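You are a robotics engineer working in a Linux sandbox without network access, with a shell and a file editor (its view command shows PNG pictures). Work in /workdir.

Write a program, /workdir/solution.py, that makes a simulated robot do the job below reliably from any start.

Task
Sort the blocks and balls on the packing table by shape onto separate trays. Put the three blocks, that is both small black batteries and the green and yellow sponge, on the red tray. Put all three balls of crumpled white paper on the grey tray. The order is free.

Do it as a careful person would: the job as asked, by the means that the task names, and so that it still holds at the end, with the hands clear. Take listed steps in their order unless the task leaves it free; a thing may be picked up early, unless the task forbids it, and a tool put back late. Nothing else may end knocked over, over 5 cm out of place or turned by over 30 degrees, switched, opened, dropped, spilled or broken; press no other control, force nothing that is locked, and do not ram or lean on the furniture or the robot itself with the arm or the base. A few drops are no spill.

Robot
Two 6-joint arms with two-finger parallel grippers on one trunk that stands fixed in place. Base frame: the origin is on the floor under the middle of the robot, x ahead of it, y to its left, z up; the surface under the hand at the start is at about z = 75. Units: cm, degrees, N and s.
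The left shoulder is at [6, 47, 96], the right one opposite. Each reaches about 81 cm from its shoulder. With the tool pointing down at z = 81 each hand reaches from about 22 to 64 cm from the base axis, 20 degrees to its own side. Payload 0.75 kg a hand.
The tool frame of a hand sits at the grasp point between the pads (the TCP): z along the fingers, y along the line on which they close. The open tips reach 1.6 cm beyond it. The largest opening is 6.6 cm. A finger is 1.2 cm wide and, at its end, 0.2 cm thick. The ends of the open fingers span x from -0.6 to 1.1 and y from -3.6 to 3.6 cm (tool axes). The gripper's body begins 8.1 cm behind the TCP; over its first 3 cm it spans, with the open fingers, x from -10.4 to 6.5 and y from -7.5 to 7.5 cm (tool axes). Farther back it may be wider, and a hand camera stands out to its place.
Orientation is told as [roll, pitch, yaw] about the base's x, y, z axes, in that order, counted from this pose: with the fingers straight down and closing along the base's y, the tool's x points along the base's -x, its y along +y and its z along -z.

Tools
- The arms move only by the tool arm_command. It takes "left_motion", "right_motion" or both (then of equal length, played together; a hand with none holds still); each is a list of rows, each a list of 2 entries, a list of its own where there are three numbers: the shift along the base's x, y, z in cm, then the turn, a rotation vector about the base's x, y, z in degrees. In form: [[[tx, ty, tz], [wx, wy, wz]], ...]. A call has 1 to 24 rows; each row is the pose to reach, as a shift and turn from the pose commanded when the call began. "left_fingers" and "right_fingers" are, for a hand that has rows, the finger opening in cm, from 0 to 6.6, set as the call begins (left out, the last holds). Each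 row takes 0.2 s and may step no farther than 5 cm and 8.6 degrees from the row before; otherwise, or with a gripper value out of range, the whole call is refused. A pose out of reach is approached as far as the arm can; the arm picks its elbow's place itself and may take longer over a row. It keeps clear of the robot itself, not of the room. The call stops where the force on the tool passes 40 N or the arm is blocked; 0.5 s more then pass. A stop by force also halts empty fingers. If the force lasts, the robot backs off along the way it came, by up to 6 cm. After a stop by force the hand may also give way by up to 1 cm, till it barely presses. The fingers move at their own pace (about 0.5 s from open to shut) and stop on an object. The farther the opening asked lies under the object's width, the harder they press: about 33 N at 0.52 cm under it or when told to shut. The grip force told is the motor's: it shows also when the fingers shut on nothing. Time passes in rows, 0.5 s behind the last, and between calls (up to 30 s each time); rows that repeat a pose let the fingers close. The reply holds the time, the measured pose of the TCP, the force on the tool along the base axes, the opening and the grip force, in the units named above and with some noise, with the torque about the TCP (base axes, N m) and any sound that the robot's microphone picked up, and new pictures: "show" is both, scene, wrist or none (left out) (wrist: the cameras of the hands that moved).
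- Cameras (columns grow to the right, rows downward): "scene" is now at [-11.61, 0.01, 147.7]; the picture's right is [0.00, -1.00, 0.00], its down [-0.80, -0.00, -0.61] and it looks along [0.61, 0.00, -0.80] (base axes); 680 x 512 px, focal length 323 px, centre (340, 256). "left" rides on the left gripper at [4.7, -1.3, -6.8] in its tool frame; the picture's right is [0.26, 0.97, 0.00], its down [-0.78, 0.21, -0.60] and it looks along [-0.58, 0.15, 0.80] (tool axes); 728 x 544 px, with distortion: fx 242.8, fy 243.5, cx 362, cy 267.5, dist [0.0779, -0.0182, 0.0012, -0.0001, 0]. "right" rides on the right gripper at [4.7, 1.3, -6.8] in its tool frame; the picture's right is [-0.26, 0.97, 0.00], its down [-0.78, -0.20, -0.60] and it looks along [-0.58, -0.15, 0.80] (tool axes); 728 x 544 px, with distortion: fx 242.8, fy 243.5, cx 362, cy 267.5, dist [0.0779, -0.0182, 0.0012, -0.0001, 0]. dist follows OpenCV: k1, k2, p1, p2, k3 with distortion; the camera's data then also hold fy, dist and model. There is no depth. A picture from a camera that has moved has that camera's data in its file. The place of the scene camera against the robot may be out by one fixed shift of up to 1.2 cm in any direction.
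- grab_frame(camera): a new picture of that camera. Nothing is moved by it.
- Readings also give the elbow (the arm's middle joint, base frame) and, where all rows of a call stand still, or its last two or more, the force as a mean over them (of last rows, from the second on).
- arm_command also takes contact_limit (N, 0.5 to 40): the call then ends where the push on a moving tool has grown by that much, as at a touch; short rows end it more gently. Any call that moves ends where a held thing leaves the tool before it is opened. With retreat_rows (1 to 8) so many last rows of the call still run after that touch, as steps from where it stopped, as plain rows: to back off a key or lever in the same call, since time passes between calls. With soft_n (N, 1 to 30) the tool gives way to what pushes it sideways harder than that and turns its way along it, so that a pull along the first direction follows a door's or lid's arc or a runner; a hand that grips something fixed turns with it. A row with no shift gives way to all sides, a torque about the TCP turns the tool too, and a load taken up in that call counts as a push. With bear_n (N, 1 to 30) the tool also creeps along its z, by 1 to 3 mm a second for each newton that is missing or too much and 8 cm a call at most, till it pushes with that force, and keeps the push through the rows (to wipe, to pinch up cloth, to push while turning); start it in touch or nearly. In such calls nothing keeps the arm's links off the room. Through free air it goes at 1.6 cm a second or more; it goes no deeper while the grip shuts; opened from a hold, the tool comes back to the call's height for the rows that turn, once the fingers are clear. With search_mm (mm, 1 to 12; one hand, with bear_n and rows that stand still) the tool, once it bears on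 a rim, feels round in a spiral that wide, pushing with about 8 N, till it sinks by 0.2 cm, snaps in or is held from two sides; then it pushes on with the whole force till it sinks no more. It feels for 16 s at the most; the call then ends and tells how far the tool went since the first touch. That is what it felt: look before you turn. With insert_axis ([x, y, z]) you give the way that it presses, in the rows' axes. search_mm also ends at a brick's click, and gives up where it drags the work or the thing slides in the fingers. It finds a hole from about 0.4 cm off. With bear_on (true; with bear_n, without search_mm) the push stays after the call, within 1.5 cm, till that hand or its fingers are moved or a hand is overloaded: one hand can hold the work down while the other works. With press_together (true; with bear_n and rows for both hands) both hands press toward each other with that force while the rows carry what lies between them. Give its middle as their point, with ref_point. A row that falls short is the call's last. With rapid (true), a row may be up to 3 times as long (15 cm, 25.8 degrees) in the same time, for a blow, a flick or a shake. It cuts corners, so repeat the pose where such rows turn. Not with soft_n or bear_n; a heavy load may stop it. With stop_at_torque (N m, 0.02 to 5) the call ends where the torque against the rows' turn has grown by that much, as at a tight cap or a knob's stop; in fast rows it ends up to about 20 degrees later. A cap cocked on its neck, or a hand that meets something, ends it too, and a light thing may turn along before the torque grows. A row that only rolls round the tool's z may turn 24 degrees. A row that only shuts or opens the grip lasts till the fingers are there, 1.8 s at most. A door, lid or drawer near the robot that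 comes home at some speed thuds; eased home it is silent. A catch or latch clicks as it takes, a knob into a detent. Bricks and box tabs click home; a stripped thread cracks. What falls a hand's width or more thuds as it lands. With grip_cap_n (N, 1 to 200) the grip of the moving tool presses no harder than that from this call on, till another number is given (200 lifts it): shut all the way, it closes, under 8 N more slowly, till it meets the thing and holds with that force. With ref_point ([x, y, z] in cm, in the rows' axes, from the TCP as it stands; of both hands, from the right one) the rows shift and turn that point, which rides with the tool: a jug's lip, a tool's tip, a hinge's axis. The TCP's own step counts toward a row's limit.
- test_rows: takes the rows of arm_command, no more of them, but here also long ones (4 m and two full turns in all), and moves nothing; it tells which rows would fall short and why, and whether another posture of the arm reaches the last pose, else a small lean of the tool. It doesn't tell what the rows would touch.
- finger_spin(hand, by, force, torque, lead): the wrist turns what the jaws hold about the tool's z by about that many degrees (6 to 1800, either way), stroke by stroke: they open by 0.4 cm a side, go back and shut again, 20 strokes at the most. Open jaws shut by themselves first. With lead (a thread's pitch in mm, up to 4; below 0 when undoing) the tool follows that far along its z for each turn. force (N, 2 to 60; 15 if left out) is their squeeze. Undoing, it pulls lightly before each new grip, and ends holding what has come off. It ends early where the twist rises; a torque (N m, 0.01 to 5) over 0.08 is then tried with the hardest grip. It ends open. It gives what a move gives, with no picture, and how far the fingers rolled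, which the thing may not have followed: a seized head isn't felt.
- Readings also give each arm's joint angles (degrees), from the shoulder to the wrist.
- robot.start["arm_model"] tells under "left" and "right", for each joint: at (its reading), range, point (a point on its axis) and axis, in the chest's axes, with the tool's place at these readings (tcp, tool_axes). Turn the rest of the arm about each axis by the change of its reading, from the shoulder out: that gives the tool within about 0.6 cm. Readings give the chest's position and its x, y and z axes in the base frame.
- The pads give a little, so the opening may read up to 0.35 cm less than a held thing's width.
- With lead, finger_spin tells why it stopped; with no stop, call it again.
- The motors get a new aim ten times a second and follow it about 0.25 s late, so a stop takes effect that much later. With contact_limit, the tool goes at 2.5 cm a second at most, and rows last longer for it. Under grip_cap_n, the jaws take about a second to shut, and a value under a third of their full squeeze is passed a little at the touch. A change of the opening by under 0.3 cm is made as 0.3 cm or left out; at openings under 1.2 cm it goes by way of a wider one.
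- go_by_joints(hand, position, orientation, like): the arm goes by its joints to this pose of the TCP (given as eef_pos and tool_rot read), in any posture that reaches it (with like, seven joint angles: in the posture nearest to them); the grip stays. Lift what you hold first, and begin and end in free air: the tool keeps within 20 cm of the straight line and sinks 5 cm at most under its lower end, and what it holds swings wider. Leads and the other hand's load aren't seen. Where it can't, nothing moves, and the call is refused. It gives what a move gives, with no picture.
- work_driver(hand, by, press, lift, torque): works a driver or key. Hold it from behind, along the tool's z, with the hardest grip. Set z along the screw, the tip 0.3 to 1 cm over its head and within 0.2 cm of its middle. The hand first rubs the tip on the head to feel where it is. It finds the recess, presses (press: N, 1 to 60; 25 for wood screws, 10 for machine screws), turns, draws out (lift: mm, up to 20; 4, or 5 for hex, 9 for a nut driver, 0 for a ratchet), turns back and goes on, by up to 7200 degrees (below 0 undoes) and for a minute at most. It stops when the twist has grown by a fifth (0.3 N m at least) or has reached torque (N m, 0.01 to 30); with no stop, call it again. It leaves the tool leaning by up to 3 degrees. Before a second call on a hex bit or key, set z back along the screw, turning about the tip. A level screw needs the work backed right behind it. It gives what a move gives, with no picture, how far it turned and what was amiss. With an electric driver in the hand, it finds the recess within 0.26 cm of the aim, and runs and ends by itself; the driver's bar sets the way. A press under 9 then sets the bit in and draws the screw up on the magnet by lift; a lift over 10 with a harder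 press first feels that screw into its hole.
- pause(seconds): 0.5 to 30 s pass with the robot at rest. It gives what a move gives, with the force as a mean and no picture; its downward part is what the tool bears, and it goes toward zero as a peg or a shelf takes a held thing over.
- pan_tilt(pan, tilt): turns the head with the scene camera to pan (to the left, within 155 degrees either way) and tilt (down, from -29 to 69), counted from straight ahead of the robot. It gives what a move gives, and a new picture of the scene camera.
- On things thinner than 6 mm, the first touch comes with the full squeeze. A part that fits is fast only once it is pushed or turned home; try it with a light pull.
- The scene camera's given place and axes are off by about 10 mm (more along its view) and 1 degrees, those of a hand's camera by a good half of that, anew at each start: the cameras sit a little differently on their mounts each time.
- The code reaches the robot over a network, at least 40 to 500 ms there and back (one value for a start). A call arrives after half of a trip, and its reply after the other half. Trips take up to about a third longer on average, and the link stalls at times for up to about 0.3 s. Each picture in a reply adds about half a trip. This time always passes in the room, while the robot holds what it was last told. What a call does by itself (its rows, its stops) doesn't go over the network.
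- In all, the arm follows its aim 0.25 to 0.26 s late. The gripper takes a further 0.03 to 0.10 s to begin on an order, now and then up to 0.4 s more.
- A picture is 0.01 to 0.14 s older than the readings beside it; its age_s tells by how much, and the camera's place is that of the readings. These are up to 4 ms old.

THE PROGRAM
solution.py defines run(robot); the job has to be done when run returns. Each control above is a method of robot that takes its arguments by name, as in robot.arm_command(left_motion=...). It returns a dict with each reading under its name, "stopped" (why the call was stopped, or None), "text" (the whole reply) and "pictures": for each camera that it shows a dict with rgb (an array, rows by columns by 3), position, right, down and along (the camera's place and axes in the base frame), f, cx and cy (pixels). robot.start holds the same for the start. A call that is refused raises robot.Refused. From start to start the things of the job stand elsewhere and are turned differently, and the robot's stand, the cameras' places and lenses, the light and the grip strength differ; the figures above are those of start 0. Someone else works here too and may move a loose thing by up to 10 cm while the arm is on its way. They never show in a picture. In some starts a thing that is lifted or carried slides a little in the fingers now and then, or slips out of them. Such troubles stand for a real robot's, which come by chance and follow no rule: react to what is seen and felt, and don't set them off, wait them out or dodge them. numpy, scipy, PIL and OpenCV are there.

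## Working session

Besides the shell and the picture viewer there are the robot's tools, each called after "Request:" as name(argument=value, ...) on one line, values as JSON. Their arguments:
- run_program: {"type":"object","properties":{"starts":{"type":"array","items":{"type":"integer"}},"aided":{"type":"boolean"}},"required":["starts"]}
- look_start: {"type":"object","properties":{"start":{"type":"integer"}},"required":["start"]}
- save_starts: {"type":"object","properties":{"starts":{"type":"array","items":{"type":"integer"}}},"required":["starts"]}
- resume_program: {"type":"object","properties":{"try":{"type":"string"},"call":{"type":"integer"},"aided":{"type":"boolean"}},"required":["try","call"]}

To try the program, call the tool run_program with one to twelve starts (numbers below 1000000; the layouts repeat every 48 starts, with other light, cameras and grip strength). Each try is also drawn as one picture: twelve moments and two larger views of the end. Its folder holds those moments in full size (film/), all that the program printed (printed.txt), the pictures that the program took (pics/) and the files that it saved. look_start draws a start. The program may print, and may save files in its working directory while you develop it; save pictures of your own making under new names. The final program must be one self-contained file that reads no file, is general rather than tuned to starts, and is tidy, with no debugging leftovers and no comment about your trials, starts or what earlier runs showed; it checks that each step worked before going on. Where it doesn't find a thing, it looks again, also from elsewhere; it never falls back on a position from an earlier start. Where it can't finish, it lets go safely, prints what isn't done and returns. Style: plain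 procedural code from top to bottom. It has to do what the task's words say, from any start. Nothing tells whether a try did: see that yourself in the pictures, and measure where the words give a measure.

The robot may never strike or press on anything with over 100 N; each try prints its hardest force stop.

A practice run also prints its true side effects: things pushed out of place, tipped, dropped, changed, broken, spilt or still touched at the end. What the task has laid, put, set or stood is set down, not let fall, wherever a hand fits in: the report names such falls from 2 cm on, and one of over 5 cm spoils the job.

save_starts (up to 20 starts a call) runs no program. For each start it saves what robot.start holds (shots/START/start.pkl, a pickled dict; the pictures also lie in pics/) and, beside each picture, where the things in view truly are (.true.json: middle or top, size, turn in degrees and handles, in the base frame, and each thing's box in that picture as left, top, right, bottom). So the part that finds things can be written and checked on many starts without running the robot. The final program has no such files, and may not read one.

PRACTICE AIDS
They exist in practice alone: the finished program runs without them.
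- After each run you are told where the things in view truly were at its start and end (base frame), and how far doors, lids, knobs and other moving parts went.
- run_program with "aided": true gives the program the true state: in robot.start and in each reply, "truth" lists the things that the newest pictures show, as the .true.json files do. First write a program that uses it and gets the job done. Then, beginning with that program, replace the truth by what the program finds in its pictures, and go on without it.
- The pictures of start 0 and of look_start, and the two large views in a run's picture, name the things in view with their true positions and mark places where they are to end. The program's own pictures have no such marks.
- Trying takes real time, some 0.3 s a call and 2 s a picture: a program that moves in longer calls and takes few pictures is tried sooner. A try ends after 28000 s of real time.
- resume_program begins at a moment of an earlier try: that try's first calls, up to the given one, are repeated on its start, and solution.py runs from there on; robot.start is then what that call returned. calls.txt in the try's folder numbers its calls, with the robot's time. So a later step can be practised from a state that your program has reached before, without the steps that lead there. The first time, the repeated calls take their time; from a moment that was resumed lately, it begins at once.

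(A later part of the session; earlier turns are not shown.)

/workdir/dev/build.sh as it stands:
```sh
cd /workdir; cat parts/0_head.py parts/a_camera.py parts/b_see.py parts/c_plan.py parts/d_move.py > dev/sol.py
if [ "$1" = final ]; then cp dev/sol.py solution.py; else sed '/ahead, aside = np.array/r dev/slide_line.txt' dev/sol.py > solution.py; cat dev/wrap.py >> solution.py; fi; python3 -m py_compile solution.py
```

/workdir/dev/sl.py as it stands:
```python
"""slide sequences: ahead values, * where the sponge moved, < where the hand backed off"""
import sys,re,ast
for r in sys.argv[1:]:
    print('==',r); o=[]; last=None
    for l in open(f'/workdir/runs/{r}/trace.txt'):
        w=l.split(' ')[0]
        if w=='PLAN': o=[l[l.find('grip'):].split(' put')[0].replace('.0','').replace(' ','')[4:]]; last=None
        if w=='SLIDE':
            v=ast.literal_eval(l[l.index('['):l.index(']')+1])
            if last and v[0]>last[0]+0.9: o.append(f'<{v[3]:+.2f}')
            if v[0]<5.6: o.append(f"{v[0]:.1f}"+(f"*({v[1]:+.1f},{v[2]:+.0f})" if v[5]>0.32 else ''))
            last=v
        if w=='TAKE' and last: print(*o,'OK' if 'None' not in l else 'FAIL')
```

```bash
cd /workdir && cat parts/d_move.py
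```

```text
# ---------------------------------------------------------------- moving
# "job" holds the robot, its last readings and what has been learnt about the cameras and things.

def pose_of(reply, hand):
    """A hand's place and its axes."""
    rotation = Rotation.from_euler("xyz", reply[hand + "_tool_rot"], degrees=True).as_matrix()
    return np.array(reply[hand + "_eef_pos"], float), rotation @ DOWN


def position(job, hand):
    return pose_of(job["reply"], hand)[0]


def turn_of(job, hand):
    _, across, fingers = pose_of(job["reply"], hand)[1].T
    yaw = np.degrees(np.arctan2(-across[0], across[1]))
    return make_turn(yaw, *np.degrees(np.arcsin([fingers[:2] @ heading(yaw)[0], across[2]])))


def holds(job, hand):
    return job["grips"][hand] and job["reply"][hand + "_width"] > 1.0


def command(job, hand, rows, fingers=None, **options):
    """Plays rows and returns why they were stopped, if they were."""
    if fingers is not None:
        options[hand + "_fingers"] = float(fingers)
        job["grips"][hand] = fingers == 0
    job["reply"] = job["robot"].arm_command(**{hand + "_motion": rows}, **options)
    return job["reply"]["stopped"]


def move(job, hand, goal, turn, step=4.0, **options):
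    """Goes straight to a pose, turning the way round that the wrist allows. The rows count from
    the commanded pose, so a move by the measured error also takes up the joints' lag."""
    start, ends = position(job, hand), np.array([turn_of(job, hand), turn])
    bearings = bearing(hand, [start, goal])
    ends[:, 0] = bearings + wrap(ends[:, 0] - bearings)
    distance, angle = np.linalg.norm(goal - start), np.linalg.norm(ends[1] - ends[0])
    count = int(np.ceil(max(distance / step, angle / min(7.0, 5 * step), 1)))
    places = np.linspace(start, goal, count + 1)
    turns = Rotation.from_matrix(tool_axes(np.linspace(*ends, count + 1)))
    for first in range(0, count, 24):
        rows = [[(places[i] - places[first]).tolist(), (turns[i] * turns[first].inv()).as_rotvec(degrees=True).tolist()]
                for i in range(first + 1, min(first + 24, count) + 1)]
        stopped = command(job, hand, rows, **options)
        if stopped:
            return stopped
    return None


def settle(job, hand, goal, turn, across, tries):
    """Nudges the hand until it reads close to the pose, above all across the fingers.
    Friction swallows small nudges, so each aims a little beyond."""
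    left = at_height(heading(turn[0])[1], 0.0)
    for _ in range(tries):
        error = goal - position(job, hand)
        if abs(error @ left) < across and np.linalg.norm(error) < 0.5:
            break
        stopped = move(job, hand, goal + 0.1 * np.sign(error @ left) * left, turn, 1.0)
        if stopped:
            return stopped
    return None


def sink(job, hand, goal, turn, way=UP):
    """Lowers the hand along a way to the goal, a centimetre at a time, unless something bears it.
    Friction hides a touch in the force alone, so a hand that stalls tells it. Returns the height left."""
    moving, stalls, held = False, 0, holds(job, hand)
    for _ in range(18):
        left = position(job, hand)[2] - goal[2]
        if left < 0.3 or holds(job, hand) != held:
            break
        asked = min(left, 1.0)
        stopped = move(job, hand, goal + (left - asked) * way / way[2], turn, 0.5)
        stalled = left - (position(job, hand)[2] - goal[2]) < 0.45 * asked
        stalls = stalls + 1 if stalled else 0
        borne = job["reply"][hand + "_wrist_force"][2] > (11 if stalled and moving else 20)
        if stopped or borne or stalls > (0 if moving and left < 1.0 else 3):
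            break
        moving = moving or not stalled
    return position(job, hand)[2] - goal[2]


def set_fingers(job, hand, opening, rows=3, **options):
    command(job, hand, [[[0, 0, 0], [0, 0, 0]]] * rows, opening, **options)


def open_wide(job, hand):
    """Fingers that open on the move or against a thing may stop short; a stroke at rest takes them all the way."""
    for opening in (OPEN - 0.8, OPEN):
        set_fingers(job, hand, opening)


def rise(job, hand, height, step=2.0):
    """Goes straight up to a height, if below it. The first centimetres of a command only undo the friction."""
    held = holds(job, hand)
    for _ in range(3):
        climb = height - position(job, hand)[2]
        count = int(np.ceil(climb / step))
        if climb < 1 or holds(job, hand) != held:
            break
        command(job, hand, [[[0, 0, climb * (i + 1) / count], [0, 0, 0]] for i in range(count)])


def park(job, hand):
    """Takes an empty hand up and aside, out of the scene camera's view of the work. A wrist that has
    flipped over on the way is turned back."""
    goal = np.array([33.0, 52.0 * HANDS[hand], 103.0])
    for _ in range(3):
        if np.linalg.norm(goal - position(job, hand)) < 5:
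            break
        rise(job, hand, CARRY_HEIGHT + 2)
        here = position(job, hand)
        if here[0] > 42:
            move(job, hand, np.array([38.0, here[1] + 8 * HANDS[hand], 95.0]), make_turn(bearing(hand, here), 5.0))
        move(job, hand, goal, make_turn(0.0, 0.0), fingers=OPEN)
    if abs(job["reply"][hand + "_joint angles"][4]) > 90:
        with contextlib.suppress(job["robot"].Refused):
            job["reply"] = job["robot"].go_by_joints(hand=hand, position=goal.tolist(), orientation=[0, 0, 0],
                                                     like=job["robot"].start[hand + "_joint angles"])


# ---------------------------------------------------------------- looking

def scene_view(job):
    cam = camera_of(job["robot"].grab_frame(camera="scene")["pictures"]["scene"])
    cam["at"][:2] += job["scene_shift"]
    return add_colours(cam, 0.7)


def hand_view(job, hand):
    """A picture by the camera of an empty hand, with the fingers masked. The first few tell how
    the camera sits. The hand creeps after a move, so its place is read anew from the camera's."""
    frames, opening = job["frames"][hand], job["reply"][hand + "_width"]
    tcp, axes = pose_of(job["robot"].start, hand)
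    picture = job["robot"].grab_frame(camera=hand)["pictures"][hand]
    if len(frames) < 5 and opening > OPEN - 0.03:
        frames.append(picture)
        job["mount"][hand] = fit_mount(frames, tcp, axes)
    then, now = (camera_of(shot, job["mount"][hand]) for shot in (frames[0], picture))
    job["reply"] = {**job["reply"], hand + "_eef_pos": now["at"] + then["axes"] @ (tcp - then["at"]) @ now["axes"]}
    return add_colours(now, 1.5, ~finger_mask(then, tcp, axes, opening))


def look_at(job, hand, xy, height):
    """Brings a hand as near over a place as it reaches with ease, and takes a picture."""
    yaw = bearing(hand, xy)
    poses = [(at_height(xy - short * heading(yaw)[0], height), make_turn(yaw, lean))
             for short in range(0, 50, 2) for lean in (0.0, 5.0, 10.0)]
    move(job, hand, *min(poses, key=lambda pose: max(strain(hand, *pose), 0.5)))
    return hand_view(job, hand)


def near_corner(tray, side):
    return tray["at"] + np.multiply(tray["size"], [-0.5, side / 2]) @ np.array(heading(tray["yaw"]))


def align_scene(job, tray):
    """The scene camera is centimetres off. Each hand looks at its near corner of the red tray from
    close by, which tells the shift between what that camera shows and where the hands go."""
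    shifts = []
    for hand, side in HANDS.items():
        look_at(job, hand, near_corner(tray, side), 99.0)
        cam, seen = look_at(job, hand, near_corner(tray, side), 91.0), tray
        for _ in range(2):
            seen = fit_tray(cam, seen, near_corner(seen, side), 10.0)
        shift = near_corner(seen, side) - near_corner(tray, side)
        if seen["covered"] > max(40, 4 * seen["clash"]) and np.linalg.norm(shift) < 7:
            shifts.append(shift)
        park(job, hand)
    if not shifts or np.linalg.norm(shifts[0] - shifts[-1]) > 3:
        return False
    job["scene_shift"] = np.mean(shifts, 0)
    job["known"] = [{**thing, "at": thing["at"] + job["scene_shift"]} for thing in job["known"]]
    return True


def sort_out(job, trays, fixed, things):
    """Tells the things that are still to do from those that are done, and passes on what is known
    of them. A thing that was set down in its tray counts even while it can't be made out there."""
    for thing in things:
        old = same_place(thing, job["known"]) or {**thing, "tried": [], "relayed": 0, "placed": False}
        thing.update({key: old[key] for key in ("tried", "relayed", "placed")},
                     sure=max(thing["sure"], old["sure"] * (old["kind"] == thing["kind"])))
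    for name in trays:
        unseen = [old for old in job["known"] if old["placed"] and old["tray"] == name and not same_place(old, things)]
        things = things + unseen[:max(PER_TRAY - sum(thing["tray"] == name for thing in things), 0)]
    job["known"] = things
    view = {"trays": trays, "fixed": list(fixed), "todo": [], "done": []}
    for thing in things:
        done = tray_under(thing["at"], trays) == thing["tray"]
        view["done" if done else "todo" if len(thing["tried"]) < TRIES else "fixed"].append(thing)
    return view


def survey(job):
    """What the scene camera shows of the trays and things, or None if it finds no trays however it is turned."""
    for pan, tilt in ((None, None), (0, 46), (18, 50), (-18, 50), (0, 60)):
        if pan is not None:
            job["reply"] = job["robot"].pan_tilt(pan=pan, tilt=tilt)
        cam = scene_view(job)
        trays = find_trays(cam)
        if trays:
            fixed = fixed_boxes(trays) + find_overhangs(cam, trays["red"]) + job["blocked"]
            return sort_out(job, trays, fixed, find_things(cam, grid(12, 90, -66, 66, 0.25), trays, job["known"]))
    return None


def search(job, view):
    """Looks over the table and the trays with the hands' cameras for things that the survey missed."""
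    things = list(job["known"])
    for hand, side in HANDS.items():
        places = [np.array([x, side * y]) for x, y in ((42, 42), (27, 36), (26, 18), (26, 0), (38, 0), (40, 20))]
        for xy in places + [tray["at"] - [6, 0] for tray in view["trays"].values()]:
            cam = look_at(job, hand, xy, 97.0)
            x, y, _ = position(job, hand)
            for thing in find_things(cam, grid(x - 20, x + 25, y - 24, y + 24, 0.15), view["trays"], things):
                count = sum(other["tray"] == thing["tray"] and len(other.get("tried", [])) < TRIES for other in things)
                if count < PER_TRAY and thing["shown"] > 0.8 and not same_place(thing, things, 5.5):
                    things.append(thing)
        park(job, hand)
    return sort_out(job, view["trays"], view["fixed"], things)


def sight(job, hand, thing, trays, within):
    """The thing as the hand's camera shows it now, or None if there is none at its place."""
    cam, (x, y) = hand_view(job, hand), thing["at"]
    known = [thing] + [old for old in job["known"] if not same_place(old, [thing])]
    seen = find_things(cam, grid(x - 18, x + 18, y - 18, y + 18, 0.1), trays, known)
    seen = same_place(thing, [other for other in seen if other["shown"] > 0.5], within)
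    if thing["kind"] == "sponge":
        guesses = [thing] + ([{**thing, **seen}] if seen and seen["kind"] == "sponge" else [])
        fits = [fit_sponge(cam, guess, guess["at"]) for guess in guesses]
        sponge = min(fits, key=lambda fit: fit["clash"] - fit["covered"])
        if sponge["covered"] > max(20, 4 * sponge["clash"]):
            return sponge
    return seen and {**thing, **seen}


# ---------------------------------------------------------------- handling

def home_in(job, view, way):
    """Brings the open fingers right over the thing by the hand's camera, first from afar, then from close by.
    Returns the thing as seen and the turn to grip it with, or None if it is not as planned."""
    hand, offset, thing, turn = way["hand"], way["offset"], way["thing"], way["grip"]
    kind, seen, afar, opening = thing["kind"], thing, None, OPEN
    move(job, hand, backed_off(grip_point(thing["at"], turn, offset), turn, LOOK_BACK) + 3 * UP, turn, fingers=OPEN)
    for _ in range(6):
        tcp = grip_point(seen["at"], turn, offset)
        lowest = placed(finger_points(opening), tcp, turn)[:, 2].min()
        back = LOOK_BACK if afar is None else (thing["top"] + 1.3 - lowest) / -tool_axes(turn)[2, 2]
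        goal = backed_off(tcp, turn, back)
        if move(job, hand, goal, turn, 1.5, fingers=opening) or settle(job, hand, goal, turn, 0.4, 2):
            return None
        before, seen = seen, sight(job, hand, seen, view["trays"], 5.0 + len(thing["tried"]))
        if seen is None or seen["kind"] != kind:
            thing.update(seen or {})
            return None
        twist = 0.0 if kind == "ball" else wrap(seen["yaw"] - turn[0], 180)
        jump = np.linalg.norm(seen["at"] - before["at"])
        if afar is not None and jump < 1.8 and abs(twist) < 12:
            # The hand's true tilt differs from its reading, so the place drifts as the hand comes nearer.
            across = heading(turn[0])[1]
            drift = np.clip((seen["at"] - afar) @ across, -0.6, 0.6) * 2.5 / (LOOK_BACK - back)
            return {**seen, "at": seen["at"] + drift * across}, turn + [twist, 0, 0]
        shift = seen["at"] - thing["at"]
        boxes = obstacles(view, thing, shift if np.linalg.norm(shift) < 2 else 0.0)
        costs, turns = grip_options(hand, offset, {**seen, "tried": thing["tried"] + [(hand, turn, -1.0)]}, boxes)
        (cost,), (best,) = match_leans(kind, costs, way["put"][1][1:2])
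        if cost > TOO_COSTLY:
            return None
        if np.abs(wrap(turns[best] - turn)).max() > 20 or (afar is not None and jump > 3):
            afar = None
            rise(job, hand, CARRY_HEIGHT)
        elif afar is None:
            afar = seen["at"]
        turn = turns[best]
        room = clearance(placed(finger_points(OPEN), grip_point(seen["at"], turn, offset), turn), boxes)
        opening = OPEN if room > 1.3 else narrow_opening(kind)
    return None


def come_down(job, hand, thing, turn):
    """Lowers the open fingers round a thing. Returns the thing if they got down."""
    tcp, slant = grip_point(thing["at"], turn, 0), -tool_axes(turn)[:, 2]
    settle(job, hand, tcp + slant * (position(job, hand)[2] - 0.3 - tcp[2]) / slant[2], turn, 0.25, 4)
    return thing if sink(job, hand, tcp, turn, slant) < 0.9 else None


def slide_in(job, hand, sponge, turn, offset):
    """The sponge barely fits between the fingers and flips if one comes down on its edge, so they go down at its
    end and slide along its sides, a step for each picture. If they push it along, they back off and aim
    farther to the side that caught. Returns the sponge as last seen if they got round it."""
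    def grip_place(offset):
        misfit = np.clip(sponge["top"] - KINDS["sponge"]["top"], -0.6, 0.6)
        return grip_point(sponge["at"], turn, offset) + (0.4 + misfit) * UP

    way = np.sign(offset)
    entry = at_height(grip_place(way * RUN_UP)[:2], position(job, hand)[2] + 2.5)
    open_wide(job, hand)
    if move(job, hand, entry, turn, 1.5) or sink(job, hand, grip_place(way * RUN_UP), turn) > 0.9:
        return None
    first, pushes, caught, sides = sponge, 0, False, []
    aim = HANDS[hand] * (0.06 if way > 0 else -0.15)  # The camera looks from one side.
    for _ in range(50):
        before, sponge = sponge, fit_sponge(hand_view(job, hand), sponge, position(job, hand)[:2])
        turned = wrap(sponge["yaw"] - before["yaw"], 180)
        turn = turn + [wrap(sponge["yaw"] - turn[0], 180), 0, 0]
        inward, left = (way * at_height(axis, 0.0) for axis in heading(turn[0]))
        ahead, aside = np.array([inward, left]) @ (grip_place(0) + aim * left - position(job, hand))
        pushed = not caught and ahead < 5.8 and (sponge["at"] - before["at"]) @ inward[:2] > 0.32
        pushes = pushes + 1 if pushed else 0
        if sponge["clash"] > 0.3 * sponge["covered"] or abs(turned) > 20:
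            break
        if ahead < (SHALLOW_GRIP if pushed else abs(offset) + 0.3):
            return sponge
        if np.linalg.norm(sponge["at"] - first["at"]) > 3.5:
            break
        caught = pushes > (2 if ahead < SHALLOW_GRIP + 0.6 else 0)
        if pushed:
            sides.append(np.sign(4 * aside - turned))
            stride = 0.14 if caught and -sides[-1] not in sides else 0.07
            aim = np.clip(aim + sides[-1] * stride, -0.35, 0.35)
        goal = grip_place(way * (RUN_UP - 0.8 if caught else max(ahead - 0.65, abs(offset) - 0.2))) + aim * left
        if move(job, hand, goal, turn, 0.6) or settle(job, hand, goal, turn, 0.4 if caught else 0.1, 8):
            break
    move(job, hand, position(job, hand) - 3 * inward, turn_of(job, hand), 0.6)
    return None


def take(job, view, way):
    """Gets the fingers round the thing, grips and lifts it. Returns the pose it was gripped in, or None."""
    hand, found = way["hand"], home_in(job, view, way)
    if not found:
        return None
    way["grip"] = found[1]
    seen = slide_in(job, hand, *found, way["offset"]) if way["offset"] else come_down(job, hand, *found)
    if not seen:
        return None
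    set_fingers(job, hand, 0.0, 6, grip_cap_n=seen["force"])
    gripped = position(job, hand), turn_of(job, hand)
    if way["offset"]:
        way["offset"] = (seen["at"] - gripped[0][:2]) @ heading(gripped[1][0])[0]
    if holds(job, hand):
        rise(job, hand, CARRY_HEIGHT, 1.5)
    return gripped if holds(job, hand) else None


def carry(job, hand, xy, turn, via_x):
    """Carries the held thing over a place, by way of the free table. Returns whether it got there."""
    stage = np.array([min(via_x, xy[0]), xy[1], CARRY_HEIGHT])
    for goal, step in ((stage, 3.0), (at_height(xy, CARRY_HEIGHT - 0.7), 2.0)):
        if holds(job, hand):
            move(job, hand, goal, turn, step)
    for _ in range(3):
        if not holds(job, hand) or np.linalg.norm(position(job, hand)[:2] - xy) < 1.0:
            break
        move(job, hand, goal, turn, 1.0)
    return holds(job, hand) and np.linalg.norm(position(job, hand)[:2] - xy) < 1.5


def let_go(job, hand, opening=OPEN):
    set_fingers(job, hand, min(OPEN, max(opening, job["reply"][hand + "_width"] + 1.2)))
    rise(job, hand, CARRY_HEIGHT, 1.0)


def leave_sponge(job, hand):
    """The open fingers are hardly wider than the sponge, so it would jam between them as they rise. They open
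    a centimetre up, which lets it slide down to their tips, and once more a little higher in case it clings."""
    def creep_up(height):
        for _ in range(10):
            climb = height - position(job, hand)[2]
            if climb < 0.2:
                break
            command(job, hand, [[[0, 0, min(climb, 0.8)], [0, 0, 0]]])

    rest = position(job, hand)[2]
    creep_up(rest + 1.15)
    set_fingers(job, hand, OPEN)
    creep_up(rest + 2.6)
    open_wide(job, hand)


def set_down(job, view, way, gripped):
    """Sets the held thing down at its place. If something is in the way there, the thing goes back
    to where it was taken. Returns whether it got to its place."""
    hand, thing, (xy, turn) = way["hand"], way["thing"], way["put"]
    xy, (was_at, was_turn) = short_of(xy, turn[0], way["offset"]), gripped
    rest = max(was_at[2] - TRAY_FLOOR * bool(tray_under(was_at[:2], view["trays"])), GRIP_HEIGHT) + way["floor"] + 0.1
    front = min(tray["at"][0] - tray["size"][0] / 2 for tray in view["trays"].values()) - 4
    there = (carry(job, hand, xy, turn, front if way["floor"] else np.inf)
             and sink(job, hand, at_height(xy, rest), turn) < 1.8 and holds(job, hand))
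    if holds(job, hand) and not there:
        job["blocked"].append(make_box(xy, 0.0, (0.5, 0.5), TABLE + 1))
        rise(job, hand, CARRY_HEIGHT, 1.5)
        carry(job, hand, was_at[:2], was_turn, np.inf)
        if holds(job, hand):
            sink(job, hand, was_at, was_turn)
    if thing["kind"] == "sponge" and holds(job, hand):
        leave_sponge(job, hand)
    let_go(job, hand, narrow_opening(thing["kind"]))
    return there


def transfer(job, view, way):
    """Takes one thing to its place, and notes how that went."""
    hand, thing = way["hand"], way["thing"]
    gripped = take(job, view, way)
    if gripped and set_down(job, view, way, gripped):
        thing.update(at=way["put"][0], yaw=way["put"][1][0], tried=[], sure=4.0,
                     placed=not way["via"] and thing["kind"] != "sponge", relayed=thing["relayed"] + bool(way["via"]))
    else:
        thing["tried"] = thing["tried"] + [(hand, way["grip"], 3.0)]
        if job["grips"][hand]:
            let_go(job, hand, narrow_opening(thing["kind"]))
    park(job, hand)


def lacking(view):
    """Words for what each tray still lacks."""
    counts = {name: PER_TRAY - sum(thing["tray"] == name for thing in view["done"]) for name in TRAYS}
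    return [f"the {name} tray lacks {count} of its {PER_TRAY} things" for name, count in counts.items() if count > 0]


def sort_things(job):
    """Does the job. Returns words for what is left undone."""
    for hand in HANDS:
        park(job, hand)
    job["reply"] = job["robot"].pan_tilt(pan=0, tilt=54)
    for _ in range(3):
        view = survey(job)
        if view is None or align_scene(job, view["trays"]["red"]):
            break
    for rounds_left in range(ROUNDS, -1, -1):
        view = survey(job)
        if view is None:
            return ["the trays were not found"]
        if lacking(view) and not view["todo"]:
            view = search(job, view)
        way = rounds_left and view["todo"] and plan(view)
        if not way:
            return lacking(view)
        transfer(job, view, way)


def run(robot):
    job = {"robot": robot, "reply": robot.start, "grips": dict.fromkeys(HANDS, False),
           "scene_shift": np.zeros(2), "mount": dict.fromkeys(HANDS, np.zeros(6)), "known": [], "blocked": [],
           "frames": {hand: [robot.start["pictures"][hand]] for hand in HANDS}}
    try:
        undone = sort_things(job)
    except robot.Refused as refusal:
        undone = [f"the robot refused a move ({refusal})"]
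        for hand in HANDS:
            if holds(job, hand):
                sink(job, hand, at_height(position(job, hand)[:2], GRIP_HEIGHT), turn_of(job, hand))
                let_go(job, hand)
            park(job, hand)
    if undone:
        print("Not done: " + "; ".join(undone))
    else:
        print("Done: the blocks are on the red tray, the balls on the grey tray.")
```

```bash
cd /workdir && sh dev/build.sh && tail -40 solution.py
```

```text
_run=run; _LOG=[]; _TXT=[]
def _say(*a): _TXT.append(' '.join(str(x) for x in a))
def _r(v,n=1): return np.round(np.array(v,float),n).tolist()
class _Robot:
    def __init__(s,r): s._r=r; s.start=r.start; s.Refused=r.Refused; s.n=0; s.last=r.start; s._keep('start',{},r.start)
    def _keep(s,name,k,rep):
        d={a:b for a,b in rep.items() if a not in('pictures',)}
        d['pictures']={c:{**{a:b for a,b in p.items() if a!='rgb'},'png':cv2.imencode('.png',p['rgb'])[1]} for c,p in rep.get('pictures',{}).items()}
        _LOG.append((name,k,d))
    def __getattr__(s,name):
        def f(**k):
            rep=getattr(s._r,name)(**k); s.n+=1; s._keep(name,k,rep)
            if name=='arm_command':
                h='left' if 'left_motion' in k else 'right'; m=k[h+'_motion']
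                _say(f'  #{len(_LOG)-1}',h[0],len(m),_r(m[-1][0]),{a:b for a,b in k.items() if 'motion' not in a} or '','->',_r(rep[h+'_eef_pos'],2),_r(turn_of({'reply':rep},h),0),'F',_r(rep[h+'_wrist_force'],0),'w',rep[h+'_width'],rep[h+'_grasp_force'],rep['stopped'] or '',[l for l in rep['text'].split('\n') if 'sound' in l.lower() or 'heard' in l.lower()] or '')
            else: _say(f'  #{len(_LOG)-1}',name,k)
            return rep
        return f
def _th(t): return t and f"{t['kind']}{_r(t['at'],2)}y{wrap(t['yaw'],180):.0f} s{t['sure']:.1f} v{t['shown']:.2f} c{t['covered']:.0f}/{t['clash']:.0f}"
def _hook(name,fmt):
    g=globals()[name]
    def f(*a,**k):
        o=g(*a,**k); _say(name.upper(),fmt(o,a)); return o
    globals()[name]=f
_hook('plan',lambda w,a:w and f"{_th(w['thing'])} {w['hand']} via={w['via']} o{w['offset']} cost {w['cost']:.1f} grip {_r(w['grip'],0)} put {_r(w['put'][0])} {_r(w['put'][1],0)}")
_hook('sight',lambda t,a:_th(t))
_sv=lambda o,a:o and ({n:_r([*t['at'],t['yaw']]) for n,t in o['trays'].items()},len(o['fixed']),'todo',[_th(t) for t in o['todo']],'done',[_th(t) for t in o['done']])
_hook('survey',_sv); _hook('search',_sv)
_hook('fit_mount',lambda o,a:_r(o,2))
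_hook('align_scene',lambda o,a:(o,_r(a[0]['scene_shift'],2)))
_hook('home_in',lambda o,a:o and (_r(o[0]['at'],2),_r(o[1],0)))
def _true(job,hand):
    t=[t for t in _LOG[-1][2].get('truth',[]) if t['name']=='sponge']
    return t and (t[0]['centre'],round(measure(np.array(t[0]['corners'])[:,:2])[1]),t[0]['top_z'])
_hook('sink',lambda o,a:round(o,2)); _hook('carry',lambda o,a:o)
_hook('take',lambda o,a:o and (_r(o[0],2),_r(o[1],0))); _hook('set_down',lambda o,a:o)
def run(robot):
    try: _run(_Robot(robot))
    except Exception: _say(_tb.format_exc()); print(_tb.format_exc()[-600:])
    _pickle.dump(_LOG,open('log.pkl','wb')); open('trace.txt','w').write('\n'.join(_TXT)+'\n')
```

Request:
run_program(starts=[272,276,281,283,287,250,265,242], aided=true)

```text
start 272: the program ran to its end; ended at 366 s after 234 calls; force stops 0; side effects: none; picture: runs/038_start272/film.png
truly, at the start (base frame, cm): printer battery middle [25.2, -26.3, 76.5], turned 3.0 degrees; red tray top [55.0, -10.0, 75.3], turned -90.0 degrees; printer battery middle [28.5, 4.2, 76.5], turned 77.0 degrees; sponge middle [34.0, -35.7, 76.6]; crumpled wrapper middle [28.9, 23.3, 77.0], turned 11.0 degrees; grey tray top [53.0, 11.5, 75.4], turned -90.0 degrees; paper ball middle [28.9, -5.5, 77.2], turned -14.0 degrees; paper ball middle [26.9, 32.9, 77.2], turned 40.0 degrees; red tray middle [55.0, -10.0, 77.5], turned -90.0 degrees; mailer box left flap middle [55.7, -25.4, 80.8], turned to 180.1 degrees (shut 0.0, open 180.0); green pass sticker middle [45.0, 25.1, 75.1], turned -90.0 degrees; grey tray middle [53.0, 11.5, 76.5], turned -90.0 degrees; long wrapped lamp middle [55.6, -32.3, 77.4], turned -89.0 degrees; green pass sticker middle [50.0, 25.5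, 75.1], turned -80.0 degrees; sticker sheet middle [50.0, 25.5, 75.0], turned -86.0 degrees; short wrapped lamp middle [54.3, -37.3, 77.4], turned -88.0 degrees
truly, at the end (base frame, cm): printer battery middle [45.1, -14.1, 76.9], turned -61.0 degrees; red tray top [55.0, -10.0, 75.3], turned -90.0 degrees; printer battery middle [45.0, -5.7, 76.9], turned 103.0 degrees; sponge middle [55.4, -12.9, 77.0]; crumpled wrapper middle [48.1, 7.5, 77.4], turned 1.0 degrees; grey tray top [53.0, 11.5, 75.4], turned -90.0 degrees; paper ball middle [55.7, 14.7, 77.7], turned -4.0 degrees; paper ball middle [46.7, 13.5, 77.7], turned 1.0 degrees; mailer box right flap middle [56.7, -52.4, 82.6], turned to 152.0 degrees (shut 0.0, open 180.0); parcel scale tare button middle [43.8, 39.0, 76.9], slid to -0.0 (shut 0.0, open 0.2); parcel scale middle [54.5, 46.5, 75.9], turned -90.0 degrees; long wrapped lamp middle [56.8, -46.2, 77.4], turned -88.0 degrees; long wrapped lamp middle [56.1, -41.5, 77.4], turned -88.0 degrees; short wrapped lamp middle [54.3, -37.3, 77.4], turned -88.0 degrees; mailer box middle [55.9, -39.2, 78.0], turned -88.0 degrees; long wrapped lamp middle [55.6, -32.3, 77.4], turned -89.0 degrees
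truly, parts that move: mailer box left flap turns from 0 (shut) to 180 (open) degrees: 180.1 at the start, 180.1 to 180.1 on the way, 180.1 at the end; mailer box right flap turns from 0 (shut) to 180 (open) degrees: 152 at the start, 152 to 152 on the way, 152 at the end; parcel scale tare button slides from 0 (shut) to 2 (open) mm: -0 at the start, -0 to -0 on the way, -0 at the end
Done: the blocks are on the red tray, the balls on the grey tray.

start 276: the program ran to its end; ended at 349 s after 243 calls; force stops 0; side effects: none; picture: runs/038_start276/film.png
truly, at the start (base frame, cm): printer battery middle [34.4, -32.1, 76.5], turned 168.0 degrees; red tray top [60.0, -15.0, 75.3], turned -90.0 degrees; printer battery middle [23.5, 6.1, 76.5], turned 101.0 degrees; sponge middle [44.4, -43.9, 76.6]; crumpled wrapper middle [36.2, 8.0, 77.0], turned -23.0 degrees; grey tray top [58.0, 6.5, 75.4], turned -90.0 degrees; paper ball middle [31.1, -2.1, 77.2], turned 37.0 degrees; paper ball middle [36.5, 33.1, 77.2], turned -6.0 degrees; green pass sticker middle [50.0, 20.1, 75.1], turned -90.0 degrees; grey tray middle [58.0, 6.5, 76.5], turned -90.0 degrees; green pass sticker middle [55.0, 20.5, 75.1], turned -80.0 degrees; sticker sheet middle [55.0, 20.5, 75.0], turned -86.0 degrees; parcel scale tare button middle [48.8, 34.0, 76.9], slid to -0.0 (shut 0.0, open 0.2)
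truly, at the end (base frame, cm): printer battery middle [49.5, -10.6, 76.9], turned 91.0 degrees; red tray top [60.0, -15.0, 75.3], turned -90.0 degrees; printer battery middle [49.7, -17.7, 76.9], turned -178.0 degrees; sponge middle [59.6, -16.5, 77.0]; crumpled wrapper middle [53.4, 3.2, 77.4], turned -19.0 degrees; grey tray top [57.9, 6.6, 75.4], turned -90.0 degrees; paper ball middle [52.9, 10.8, 77.7], turned -8.0 degrees; paper ball middle [60.6, 10.5, 77.7], turned -36.0 degrees; mailer box right flap middle [61.7, -57.4, 82.6], turned to 152.0 degrees (shut 0.0, open 180.0); short wrapped lamp middle [59.3, -42.3, 77.4], turned -88.0 degrees; long wrapped lamp middle [61.1, -46.5, 77.4], turned -88.0 degrees; long wrapped lamp middle [61.8, -51.2, 77.4], turned -88.0 degrees; mailer box middle [60.9, -44.2, 78.0], turned -88.0 degrees; parcel scale middle [59.5, 41.5, 75.9], turned -90.0 degrees; long wrapped lamp middle [60.6, -37.3, 77.4], turned -89.0 degrees; mailer box left flap middle [60.7, -30.4, 80.8], turned to 180.1 degrees (shut 0.0, open 180.0)
truly, parts that move: parcel scale tare button slides from 0 (shut) to 2 (open) mm: -0 at the start, -0 to -0 on the way, -0 at the end; mailer box right flap turns from 0 (shut) to 180 (open) degrees: 152 at the start, 152 to 152 on the way, 152 at the end; mailer box left flap turns from 0 (shut) to 180 (open) degrees: 180.1 at the start, 180.1 to 180.1 on the way, 180.1 at the end; mailer box lid turns from 0 (shut) to 180 (open) degrees: 180.4 at the start, 180.4 to 180.4 on the way, 180.4 at the end
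Done: the blocks are on the red tray, the balls on the grey tray.

start 281: the program ran to its end; ended at 418 s after 279 calls; force stops 0; side effects: none; picture: runs/038_start281/film.png
truly, at the start (base frame, cm): printer battery middle [36.8, -12.7, 76.5], turned -137.0 degrees; red tray top [60.0, -15.0, 75.3], turned -90.0 degrees; printer battery middle [23.9, 1.6, 76.5], turned 165.0 degrees; sponge middle [36.1, -40.6, 76.6]; crumpled wrapper middle [35.2, 12.9, 77.0], turned -91.0 degrees; grey tray top [58.0, 6.5, 75.4], turned -90.0 degrees; paper ball middle [27.3, -12.2, 77.2], turned 62.0 degrees; paper ball middle [39.1, 29.5, 77.2], turned -88.0 degrees; mailer box left flap middle [60.7, -30.4, 80.8], turned to 180.1 degrees (shut 0.0, open 180.0); green pass sticker middle [50.0, 20.1, 75.1], turned -90.0 degrees; red tray middle [60.0, -15.0, 77.5], turned -90.0 degrees; green pass sticker middle [55.0, 20.5, 75.1], turned -80.0 degrees; sticker sheet middle [55.0, 20.5, 75.0], turned -86.0 degrees; grey tray middle [58.0, 6.5, 76.5], turned -90.0 degrees; long wrapped lamp middle [60.6, -37.3, 77.4], turned -89.0 degrees; short wrapped lamp middle [59.3, -42.3, 77.4], turned -88.0 degrees
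truly, at the end (base frame, cm): printer battery middle [47.8, -9.7, 76.9], turned 90.0 degrees; red tray top [59.5, -15.1, 75.3], turned -90.0 degrees; printer battery middle [47.2, -15.9, 76.9], turned 180.0 degrees; sponge middle [57.6, -15.3, 77.0]; crumpled wrapper middle [61.8, 11.3, 77.4], turned -30.0 degrees; grey tray top [58.1, 7.2, 75.4], turned -92.0 degrees; paper ball middle [51.5, 5.8, 77.7], turned 68.0 degrees; paper ball middle [51.7, 13.0, 77.7], turned -128.0 degrees; mailer box right flap middle [61.7, -57.4, 82.6], turned to 152.0 degrees (shut 0.0, open 180.0); short wrapped lamp middle [59.3, -42.3, 77.4], turned -88.0 degrees; long wrapped lamp middle [61.1, -46.5, 77.4], turned -88.0 degrees; long wrapped lamp middle [61.8, -51.2, 77.4], turned -88.0 degrees; mailer box middle [60.9, -44.2, 78.0], turned -88.0 degrees; parcel scale middle [59.5, 41.5, 75.9], turned -90.0 degrees; long wrapped lamp middle [60.6, -37.3, 77.4], turned -89.0 degrees; mailer box left flap middle [60.7, -30.4, 80.8], turned to 180.1 degrees (shut 0.0, open 180.0)
truly, parts that move: mailer box left flap turns from 0 (shut) to 180 (open) degrees: 180.1 at the start, 180.1 to 180.1 on the way, 180.1 at the end; mailer box right flap turns from 0 (shut) to 180 (open) degrees: 152 at the start, 152 to 152 on the way, 152 at the end; parcel scale tare button slides from 0 (shut) to 2 (open) mm: -0 at the start, -0 to -0 on the way, -0 at the end; mailer box lid turns from 0 (shut) to 180 (open) degrees: 180.4 at the start, 180.4 to 180.4 on the way, 180.4 at the end
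Done: the blocks are on the red tray, the balls on the grey tray.

start 283: the program ran to its end; ended at 403 s after 282 calls; force stops 0; side effects: none; picture: runs/038_start283/film.png
truly, at the start (base frame, cm): printer battery middle [23.6, -20.9, 76.5], turned 136.0 degrees; red tray top [60.0, -10.0, 75.3], turned -90.0 degrees; printer battery middle [35.9, 5.9, 76.5], turned -78.0 degrees; sponge middle [37.7, -36.3, 76.6]; crumpled wrapper middle [29.0, 16.6, 77.0], turned -64.0 degrees; grey tray top [58.0, 11.5, 75.4], turned -90.0 degrees; paper ball middle [31.6, -5.9, 77.2], turned 98.0 degrees; paper ball middle [39.5, 27.6, 77.2], turned -17.0 degrees; green pass sticker middle [50.0, 25.1, 75.1], turned -90.0 degrees; green pass sticker middle [55.0, 25.5, 75.1], turned -80.0 degrees; sticker sheet middle [55.0, 25.5, 75.0], turned -86.0 degrees; parcel scale tare button middle [48.7, 39.1, 76.9], slid to -0.0 (shut 0.0, open 0.2); grey tray middle [58.0, 11.5, 76.5], turned -90.0 degrees; green pass sticker middle [60.0, 25.8, 75.1], turned -70.0 degrees; mailer box left flap middle [60.7, -25.4, 80.8], turned to 180.1 degrees (shut 0.0, open 180.0); red tray middle [60.0, -10.0, 77.5], turned -90.0 degrees
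truly, at the end (base frame, cm): printer battery middle [48.3, -14.9, 76.9], turned 110.0 degrees; red tray top [60.0, -10.0, 75.3], turned -90.0 degrees; printer battery middle [49.5, -7.5, 76.9], turned -72.0 degrees; sponge middle [59.0, -12.4, 77.0]; crumpled wrapper middle [59.9, 15.1, 77.4], turned -32.0 degrees; grey tray top [58.0, 11.5, 75.4], turned -90.0 degrees; paper ball middle [50.6, 7.8, 77.7], turned 125.0 degrees; paper ball middle [50.8, 15.5, 77.7], turned -52.0 degrees; mailer box right flap middle [61.7, -52.4, 82.6], turned to 152.0 degrees (shut 0.0, open 180.0); parcel scale middle [59.5, 46.5, 75.9], turned -90.0 degrees; long wrapped lamp middle [61.8, -46.1, 77.4], turned -88.0 degrees; long wrapped lamp middle [61.1, -41.5, 77.4], turned -88.0 degrees; short wrapped lamp middle [59.3, -37.3, 77.4], turned -88.0 degrees; mailer box middle [61.0, -39.2, 78.0], turned -88.0 degrees; long wrapped lamp middle [60.6, -32.3, 77.4], turned -89.0 degrees; green pass sticker middle [50.0, 25.1, 75.1], turned -90.0 degrees
truly, parts that move: parcel scale tare button slides from 0 (shut) to 2 (open) mm: -0 at the start, -0 to -0 on the way, -0 at the end; mailer box left flap turns from 0 (shut) to 180 (open) degrees: 180.1 at the start, 180.1 to 180.1 on the way, 180.1 at the end; mailer box right flap turns from 0 (shut) to 180 (open) degrees: 152 at the start, 152 to 152 on the way, 152 at the end; mailer box lid turns from 0 (shut) to 180 (open) degrees: 180.4 at the start, 180.4 to 180.4 on the way, 180.4 at the end
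Done: the blocks are on the red tray, the balls on the grey tray.

start 287: the program ran to its end; ended at 442 s after 276 calls; force stops 0; side effects: none; picture: runs/038_start287/film.png
truly, at the start (base frame, cm): printer battery middle [30.7, -22.9, 76.5], turned -70.0 degrees; red tray top [65.0, -10.0, 75.3], turned -90.0 degrees; printer battery middle [29.5, 7.9, 76.5], turned 7.0 degrees; sponge middle [45.3, -29.7, 76.6]; crumpled wrapper middle [38.5, 17.2, 77.0], turned 171.0 degrees; grey tray top [63.0, 11.5, 75.4], turned -90.0 degrees; paper ball middle [43.0, 7.1, 77.2], turned -148.0 degrees; paper ball middle [35.2, 28.2, 77.2], turned -145.0 degrees; green pass sticker middle [55.0, 25.1, 75.1], turned -90.0 degrees; parcel scale tare button middle [53.7, 39.1, 76.9], slid to -0.0 (shut 0.0, open 0.2); green pass sticker middle [60.0, 25.5, 75.1], turned -80.0 degrees; sticker sheet middle [60.0, 25.5, 75.0], turned -86.0 degrees; grey tray middle [63.0, 11.5, 76.5], turned -90.0 degrees; red tray middle [65.0, -10.0, 77.5], turned -90.0 degrees; green pass sticker middle [65.0, 25.8, 75.1], turned -70.0 degrees; mailer box left flap middle [65.7, -25.4, 80.8], turned to 180.1 degrees (shut 0.0, open 180.0)
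truly, at the end (base frame, cm): printer battery middle [54.7, -14.9, 76.9], turned -74.0 degrees; red tray top [65.0, -10.0, 75.3], turned -90.0 degrees; printer battery middle [56.1, -7.5, 76.9], turned -62.0 degrees; sponge middle [63.7, -12.1, 77.0]; crumpled wrapper middle [57.5, 8.2, 77.4], turned 144.0 degrees; grey tray top [62.2, 11.9, 75.4], turned -90.0 degrees; paper ball middle [55.8, 15.3, 77.7], turned -154.0 degrees; paper ball middle [62.5, 15.6, 77.3], turned -152.0 degrees; mailer box right flap middle [66.7, -52.4, 82.6], turned to 152.0 degrees (shut 0.0, open 180.0); parcel scale middle [64.5, 46.5, 75.9], turned -90.0 degrees; long wrapped lamp middle [66.8, -46.1, 77.4], turned -88.0 degrees; short wrapped lamp middle [64.3, -37.3, 77.4], turned -88.0 degrees; long wrapped lamp middle [66.1, -41.5, 77.4], turned -88.0 degrees; mailer box middle [66.0, -39.2, 78.0], turned -88.0 degrees
truly, parts that move: parcel scale tare button slides from 0 (shut) to 2 (open) mm: -0 at the start, -0 to -0 on the way, -0 at the end; mailer box left flap turns from 0 (shut) to 180 (open) degrees: 180.1 at the start, 180.1 to 180.1 on the way, 180.1 at the end; mailer box right flap turns from 0 (shut) to 180 (open) degrees: 152 at the start, 152 to 152 on the way, 152 at the end; mailer box lid turns from 0 (shut) to 180 (open) degrees: 180.4 at the start, 180.4 to 180.4 on the way, 180.4 at the end
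Done: the blocks are on the red tray, the balls on the grey tray.

start 250: the program ran to its end; ended at 477 s after 313 calls; force stops 0; side effects: none; picture: runs/038_start250/film.png
truly, at the start (base frame, cm): printer battery middle [29.2, -15.0, 76.5], turned -150.0 degrees; red tray top [65.0, 0.0, 75.3], turned -90.0 degrees; printer battery middle [42.7, 11.4, 76.5], turned -46.0 degrees; sponge middle [47.7, -18.9, 76.6]; crumpled wrapper middle [35.3, 26.8, 77.0], turned -103.0 degrees; grey tray top [63.0, 21.5, 75.4], turned -90.0 degrees; paper ball middle [33.2, 12.6, 77.2], turned -146.0 degrees; paper ball middle [29.4, 38.4, 77.2], turned -32.0 degrees; green pass sticker middle [55.0, 35.1, 75.1], turned -90.0 degrees; green pass sticker middle [60.0, 35.5, 75.1], turned -80.0 degrees; sticker sheet middle [60.0, 35.5, 75.0], turned -86.0 degrees; parcel scale tare button middle [53.8, 49.0, 76.9], slid to -0.0 (shut 0.0, open 0.2); grey tray middle [63.0, 21.5, 76.5], turned -90.0 degrees; green pass sticker middle [65.0, 35.8, 75.1], turned -70.0 degrees; mailer box left flap middle [65.7, -15.4, 80.8], turned to 180.1 degrees (shut 0.0, open 180.0); red tray middle [65.0, 0.0, 77.5], turned -90.0 degrees
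truly, at the end (base frame, cm): printer battery middle [54.2, -4.8, 76.9], turned 88.0 degrees; red tray top [65.0, 0.0, 75.3], turned -90.0 degrees; printer battery middle [53.4, 4.0, 76.9], turned 175.0 degrees; sponge middle [61.7, 2.3, 77.0]; crumpled wrapper middle [58.0, 18.3, 77.4], turned -25.0 degrees; grey tray top [62.8, 21.6, 75.4], turned -90.0 degrees; paper ball middle [56.7, 26.5, 77.7], turned -168.0 degrees; paper ball middle [66.2, 25.6, 77.7], turned -28.0 degrees; green pass sticker middle [55.0, 35.1, 75.1], turned -90.0 degrees; mailer box right flap middle [66.7, -42.4, 82.6], turned to 152.0 degrees (shut 0.0, open 180.0); parcel scale middle [64.5, 56.5, 75.9], turned -90.0 degrees; green pass sticker middle [60.0, 35.5, 75.1], turned -80.0 degrees; sticker sheet middle [60.0, 35.5, 75.0], turned -86.0 degrees
truly, parts that move: parcel scale tare button slides from 0 (shut) to 2 (open) mm: -0 at the start, -0 to -0 on the way, -0 at the end; mailer box left flap turns from 0 (shut) to 180 (open) degrees: 180.1 at the start, 180.1 to 180.1 on the way, 180.1 at the end; mailer box right flap turns from 0 (shut) to 180 (open) degrees: 152 at the start, 152 to 152 on the way, 152 at the end
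Done: the blocks are on the red tray, the balls on the grey tray.

start 265: the program ran to its end; ended at 622 s after 559 calls; force stops 0; side effects: sponge on the floor; sponge was dropped, not set down; picture: runs/038_start265/film.png
truly, at the start (base frame, cm): printer battery middle [29.8, -3.8, 76.5], turned -94.0 degrees; red tray top [65.0, 0.0, 75.3], turned -90.0 degrees; printer battery middle [30.4, 16.0, 76.5], turned -158.0 degrees; sponge middle [29.2, -21.7, 76.6]; crumpled wrapper middle [45.4, 36.0, 77.0], turned 87.0 degrees; grey tray top [63.0, 21.5, 75.4], turned -90.0 degrees; paper ball middle [33.1, 4.0, 77.2], turned 73.0 degrees; paper ball middle [36.3, 40.9, 77.2], turned -128.0 degrees; green pass sticker middle [55.0, 35.1, 75.1], turned -90.0 degrees; parcel scale tare button middle [53.7, 49.1, 76.9], slid to -0.0 (shut 0.0, open 0.2); green pass sticker middle [60.0, 35.5, 75.1], turned -80.0 degrees; sticker sheet middle [60.0, 35.5, 75.0], turned -86.0 degrees; green pass sticker middle [65.0, 35.8, 75.1], turned -70.0 degrees; grey tray middle [63.0, 21.5, 76.5], turned -90.0 degrees; parcel scale middle [64.5, 56.5, 75.9], turned -90.0 degrees; marker pen middle [76.0, 37.0, 75.9], turned -70.0 degrees
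truly, at the end (base frame, cm): printer battery middle [54.0, -4.7, 76.9], turned -96.0 degrees; red tray top [65.0, 0.0, 75.3], turned -90.0 degrees; printer battery middle [53.1, 4.3, 76.9], turned -94.0 degrees; crumpled wrapper middle [57.3, 26.0, 77.4], turned -173.0 degrees; grey tray top [62.8, 21.6, 75.4], turned -90.0 degrees; paper ball middle [56.9, 15.7, 77.7], turned 64.0 degrees; paper ball middle [64.7, 21.9, 77.7], turned -171.0 degrees; green pass sticker middle [55.0, 35.1, 75.1], turned -90.0 degrees; mailer box right flap middle [66.7, -42.4, 82.6], turned to 152.0 degrees (shut 0.0, open 180.0); parcel scale middle [64.5, 56.5, 75.9], turned -90.0 degrees; green pass sticker middle [60.0, 35.5, 75.1], turned -80.0 degrees; sticker sheet middle [60.0, 35.5, 75.0], turned -86.0 degrees; blue bin middle [70.0, -63.2, 81.5], turned -96.0 degrees
truly, parts that move: parcel scale tare button slides from 0 (shut) to 2 (open) mm: -0 at the start, -0 to -0 on the way, -0 at the end; mailer box right flap turns from 0 (shut) to 180 (open) degrees: 152 at the start, 152 to 152 on the way, 152 at the end; mailer box left flap turns from 0 (shut) to 180 (open) degrees: 180.1 at the start, 180.1 to 180.1 on the way, 180.1 at the end
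Not done: the red tray lacks 1 of its 3 things

start 242: the program ran to its end; ended at 638 s after 544 calls; force stops 0; side effects: none; picture: runs/038_start242/film.png
truly, at the start (base frame, cm): printer battery middle [25.5, -15.3, 76.5], turned -175.0 degrees; red tray top [60.0, -5.0, 75.3], turned -90.0 degrees; printer battery middle [32.6, 9.0, 76.5], turned -63.0 degrees; sponge middle [26.5, -31.1, 76.6]; crumpled wrapper middle [30.5, 19.3, 77.0], turned -99.0 degrees; grey tray top [58.0, 16.5, 75.4], turned -90.0 degrees; paper ball middle [25.2, -2.9, 77.2], turned -121.0 degrees; paper ball middle [37.0, 29.1, 77.2], turned -17.0 degrees; green pass sticker middle [50.0, 30.1, 75.1], turned -90.0 degrees; mailer box left flap middle [60.7, -20.4, 80.8], turned to 180.1 degrees (shut 0.0, open 180.0); grey tray middle [58.0, 16.5, 76.5], turned -90.0 degrees; green pass sticker middle [55.0, 30.5, 75.1], turned -80.0 degrees; sticker sheet middle [55.0, 30.5, 75.0], turned -86.0 degrees; red tray middle [60.0, -5.0, 77.5], turned -90.0 degrees; long wrapped lamp middle [60.6, -27.3, 77.4], turned -89.0 degrees; green pass sticker middle [60.0, 30.8, 75.1], turned -70.0 degrees
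truly, at the end (base frame, cm): printer battery middle [47.8, -9.9, 76.9], turned -177.0 degrees; red tray top [60.0, -5.0, 75.3], turned -90.0 degrees; printer battery middle [50.8, -0.7, 76.9], turned -54.0 degrees; sponge middle [58.7, -4.0, 77.0]; crumpled wrapper middle [53.9, 13.3, 77.4], turned -2.0 degrees; grey tray top [58.0, 16.5, 75.4], turned -90.0 degrees; paper ball middle [52.4, 20.3, 77.7], turned -144.0 degrees; paper ball middle [62.8, 19.6, 77.7], turned -42.0 degrees; mailer box right flap middle [61.7, -47.4, 82.6], turned to 152.0 degrees (shut 0.0, open 180.0); parcel scale middle [59.5, 51.5, 75.9], turned -90.0 degrees; green pass sticker middle [50.0, 30.1, 75.1], turned -90.0 degrees; long wrapped lamp middle [61.8, -41.1, 77.4], turned -88.0 degrees; long wrapped lamp middle [61.1, -36.5, 77.4], turned -88.0 degrees; green pass sticker middle [55.0, 30.5, 75.1], turned -80.0 degrees; sticker sheet middle [55.0, 30.5, 75.0], turned -86.0 degrees; short wrapped lamp middle [59.3, -32.3, 77.4], turned -88.0 degrees
truly, parts that move: mailer box left flap turns from 0 (shut) to 180 (open) degrees: 180.1 at the start, 180.1 to 180.1 on the way, 180.1 at the end; mailer box right flap turns from 0 (shut) to 180 (open) degrees: 152 at the start, 152 to 152 on the way, 152 at the end; parcel scale tare button slides from 0 (shut) to 2 (open) mm: -0 at the start, -0 to -0 on the way, -0 at the end; mailer box lid turns from 0 (shut) to 180 (open) degrees: 180.4 at the start, 180.4 to 180.4 on the way, 180.4 at the end
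Done: the blocks are on the red tray, the balls on the grey tray.
```

```bash
cd /workdir && python3 dev/ev.py runs/038_start265 runs/038_start242 2>&1 | cut -c1-260; python3 dev/sl.py runs/038_start265 runs/038_start242 2>&1 | cut -c1-220 | head -120
```

```text
Traceback (most recent call last):
  File "/workdir/dev/ev.py", line 11, in <module>
    L=open(f'runs/{r}/trace.txt').read().split('\n'); print('==',r); prev=None; o=[]; fz=0
      ~~~~^^^^^^^^^^^^^^^^^^^^^^^
FileNotFoundError: [Errno 2] No such file or directory: 'runs/runs/038_start265/trace.txt'
== runs/038_start265
Traceback (most recent call last):
  File "/workdir/dev/sl.py", line 5, in <module>
    for l in open(f'/workdir/runs/{r}/trace.txt'):
             ~~~~^^^^^^^^^^^^^^^^^^^^^^^^^^^^^^^^
FileNotFoundError: [Errno 2] No such file or directory: '/workdir/runs/runs/038_start265/trace.txt'
```

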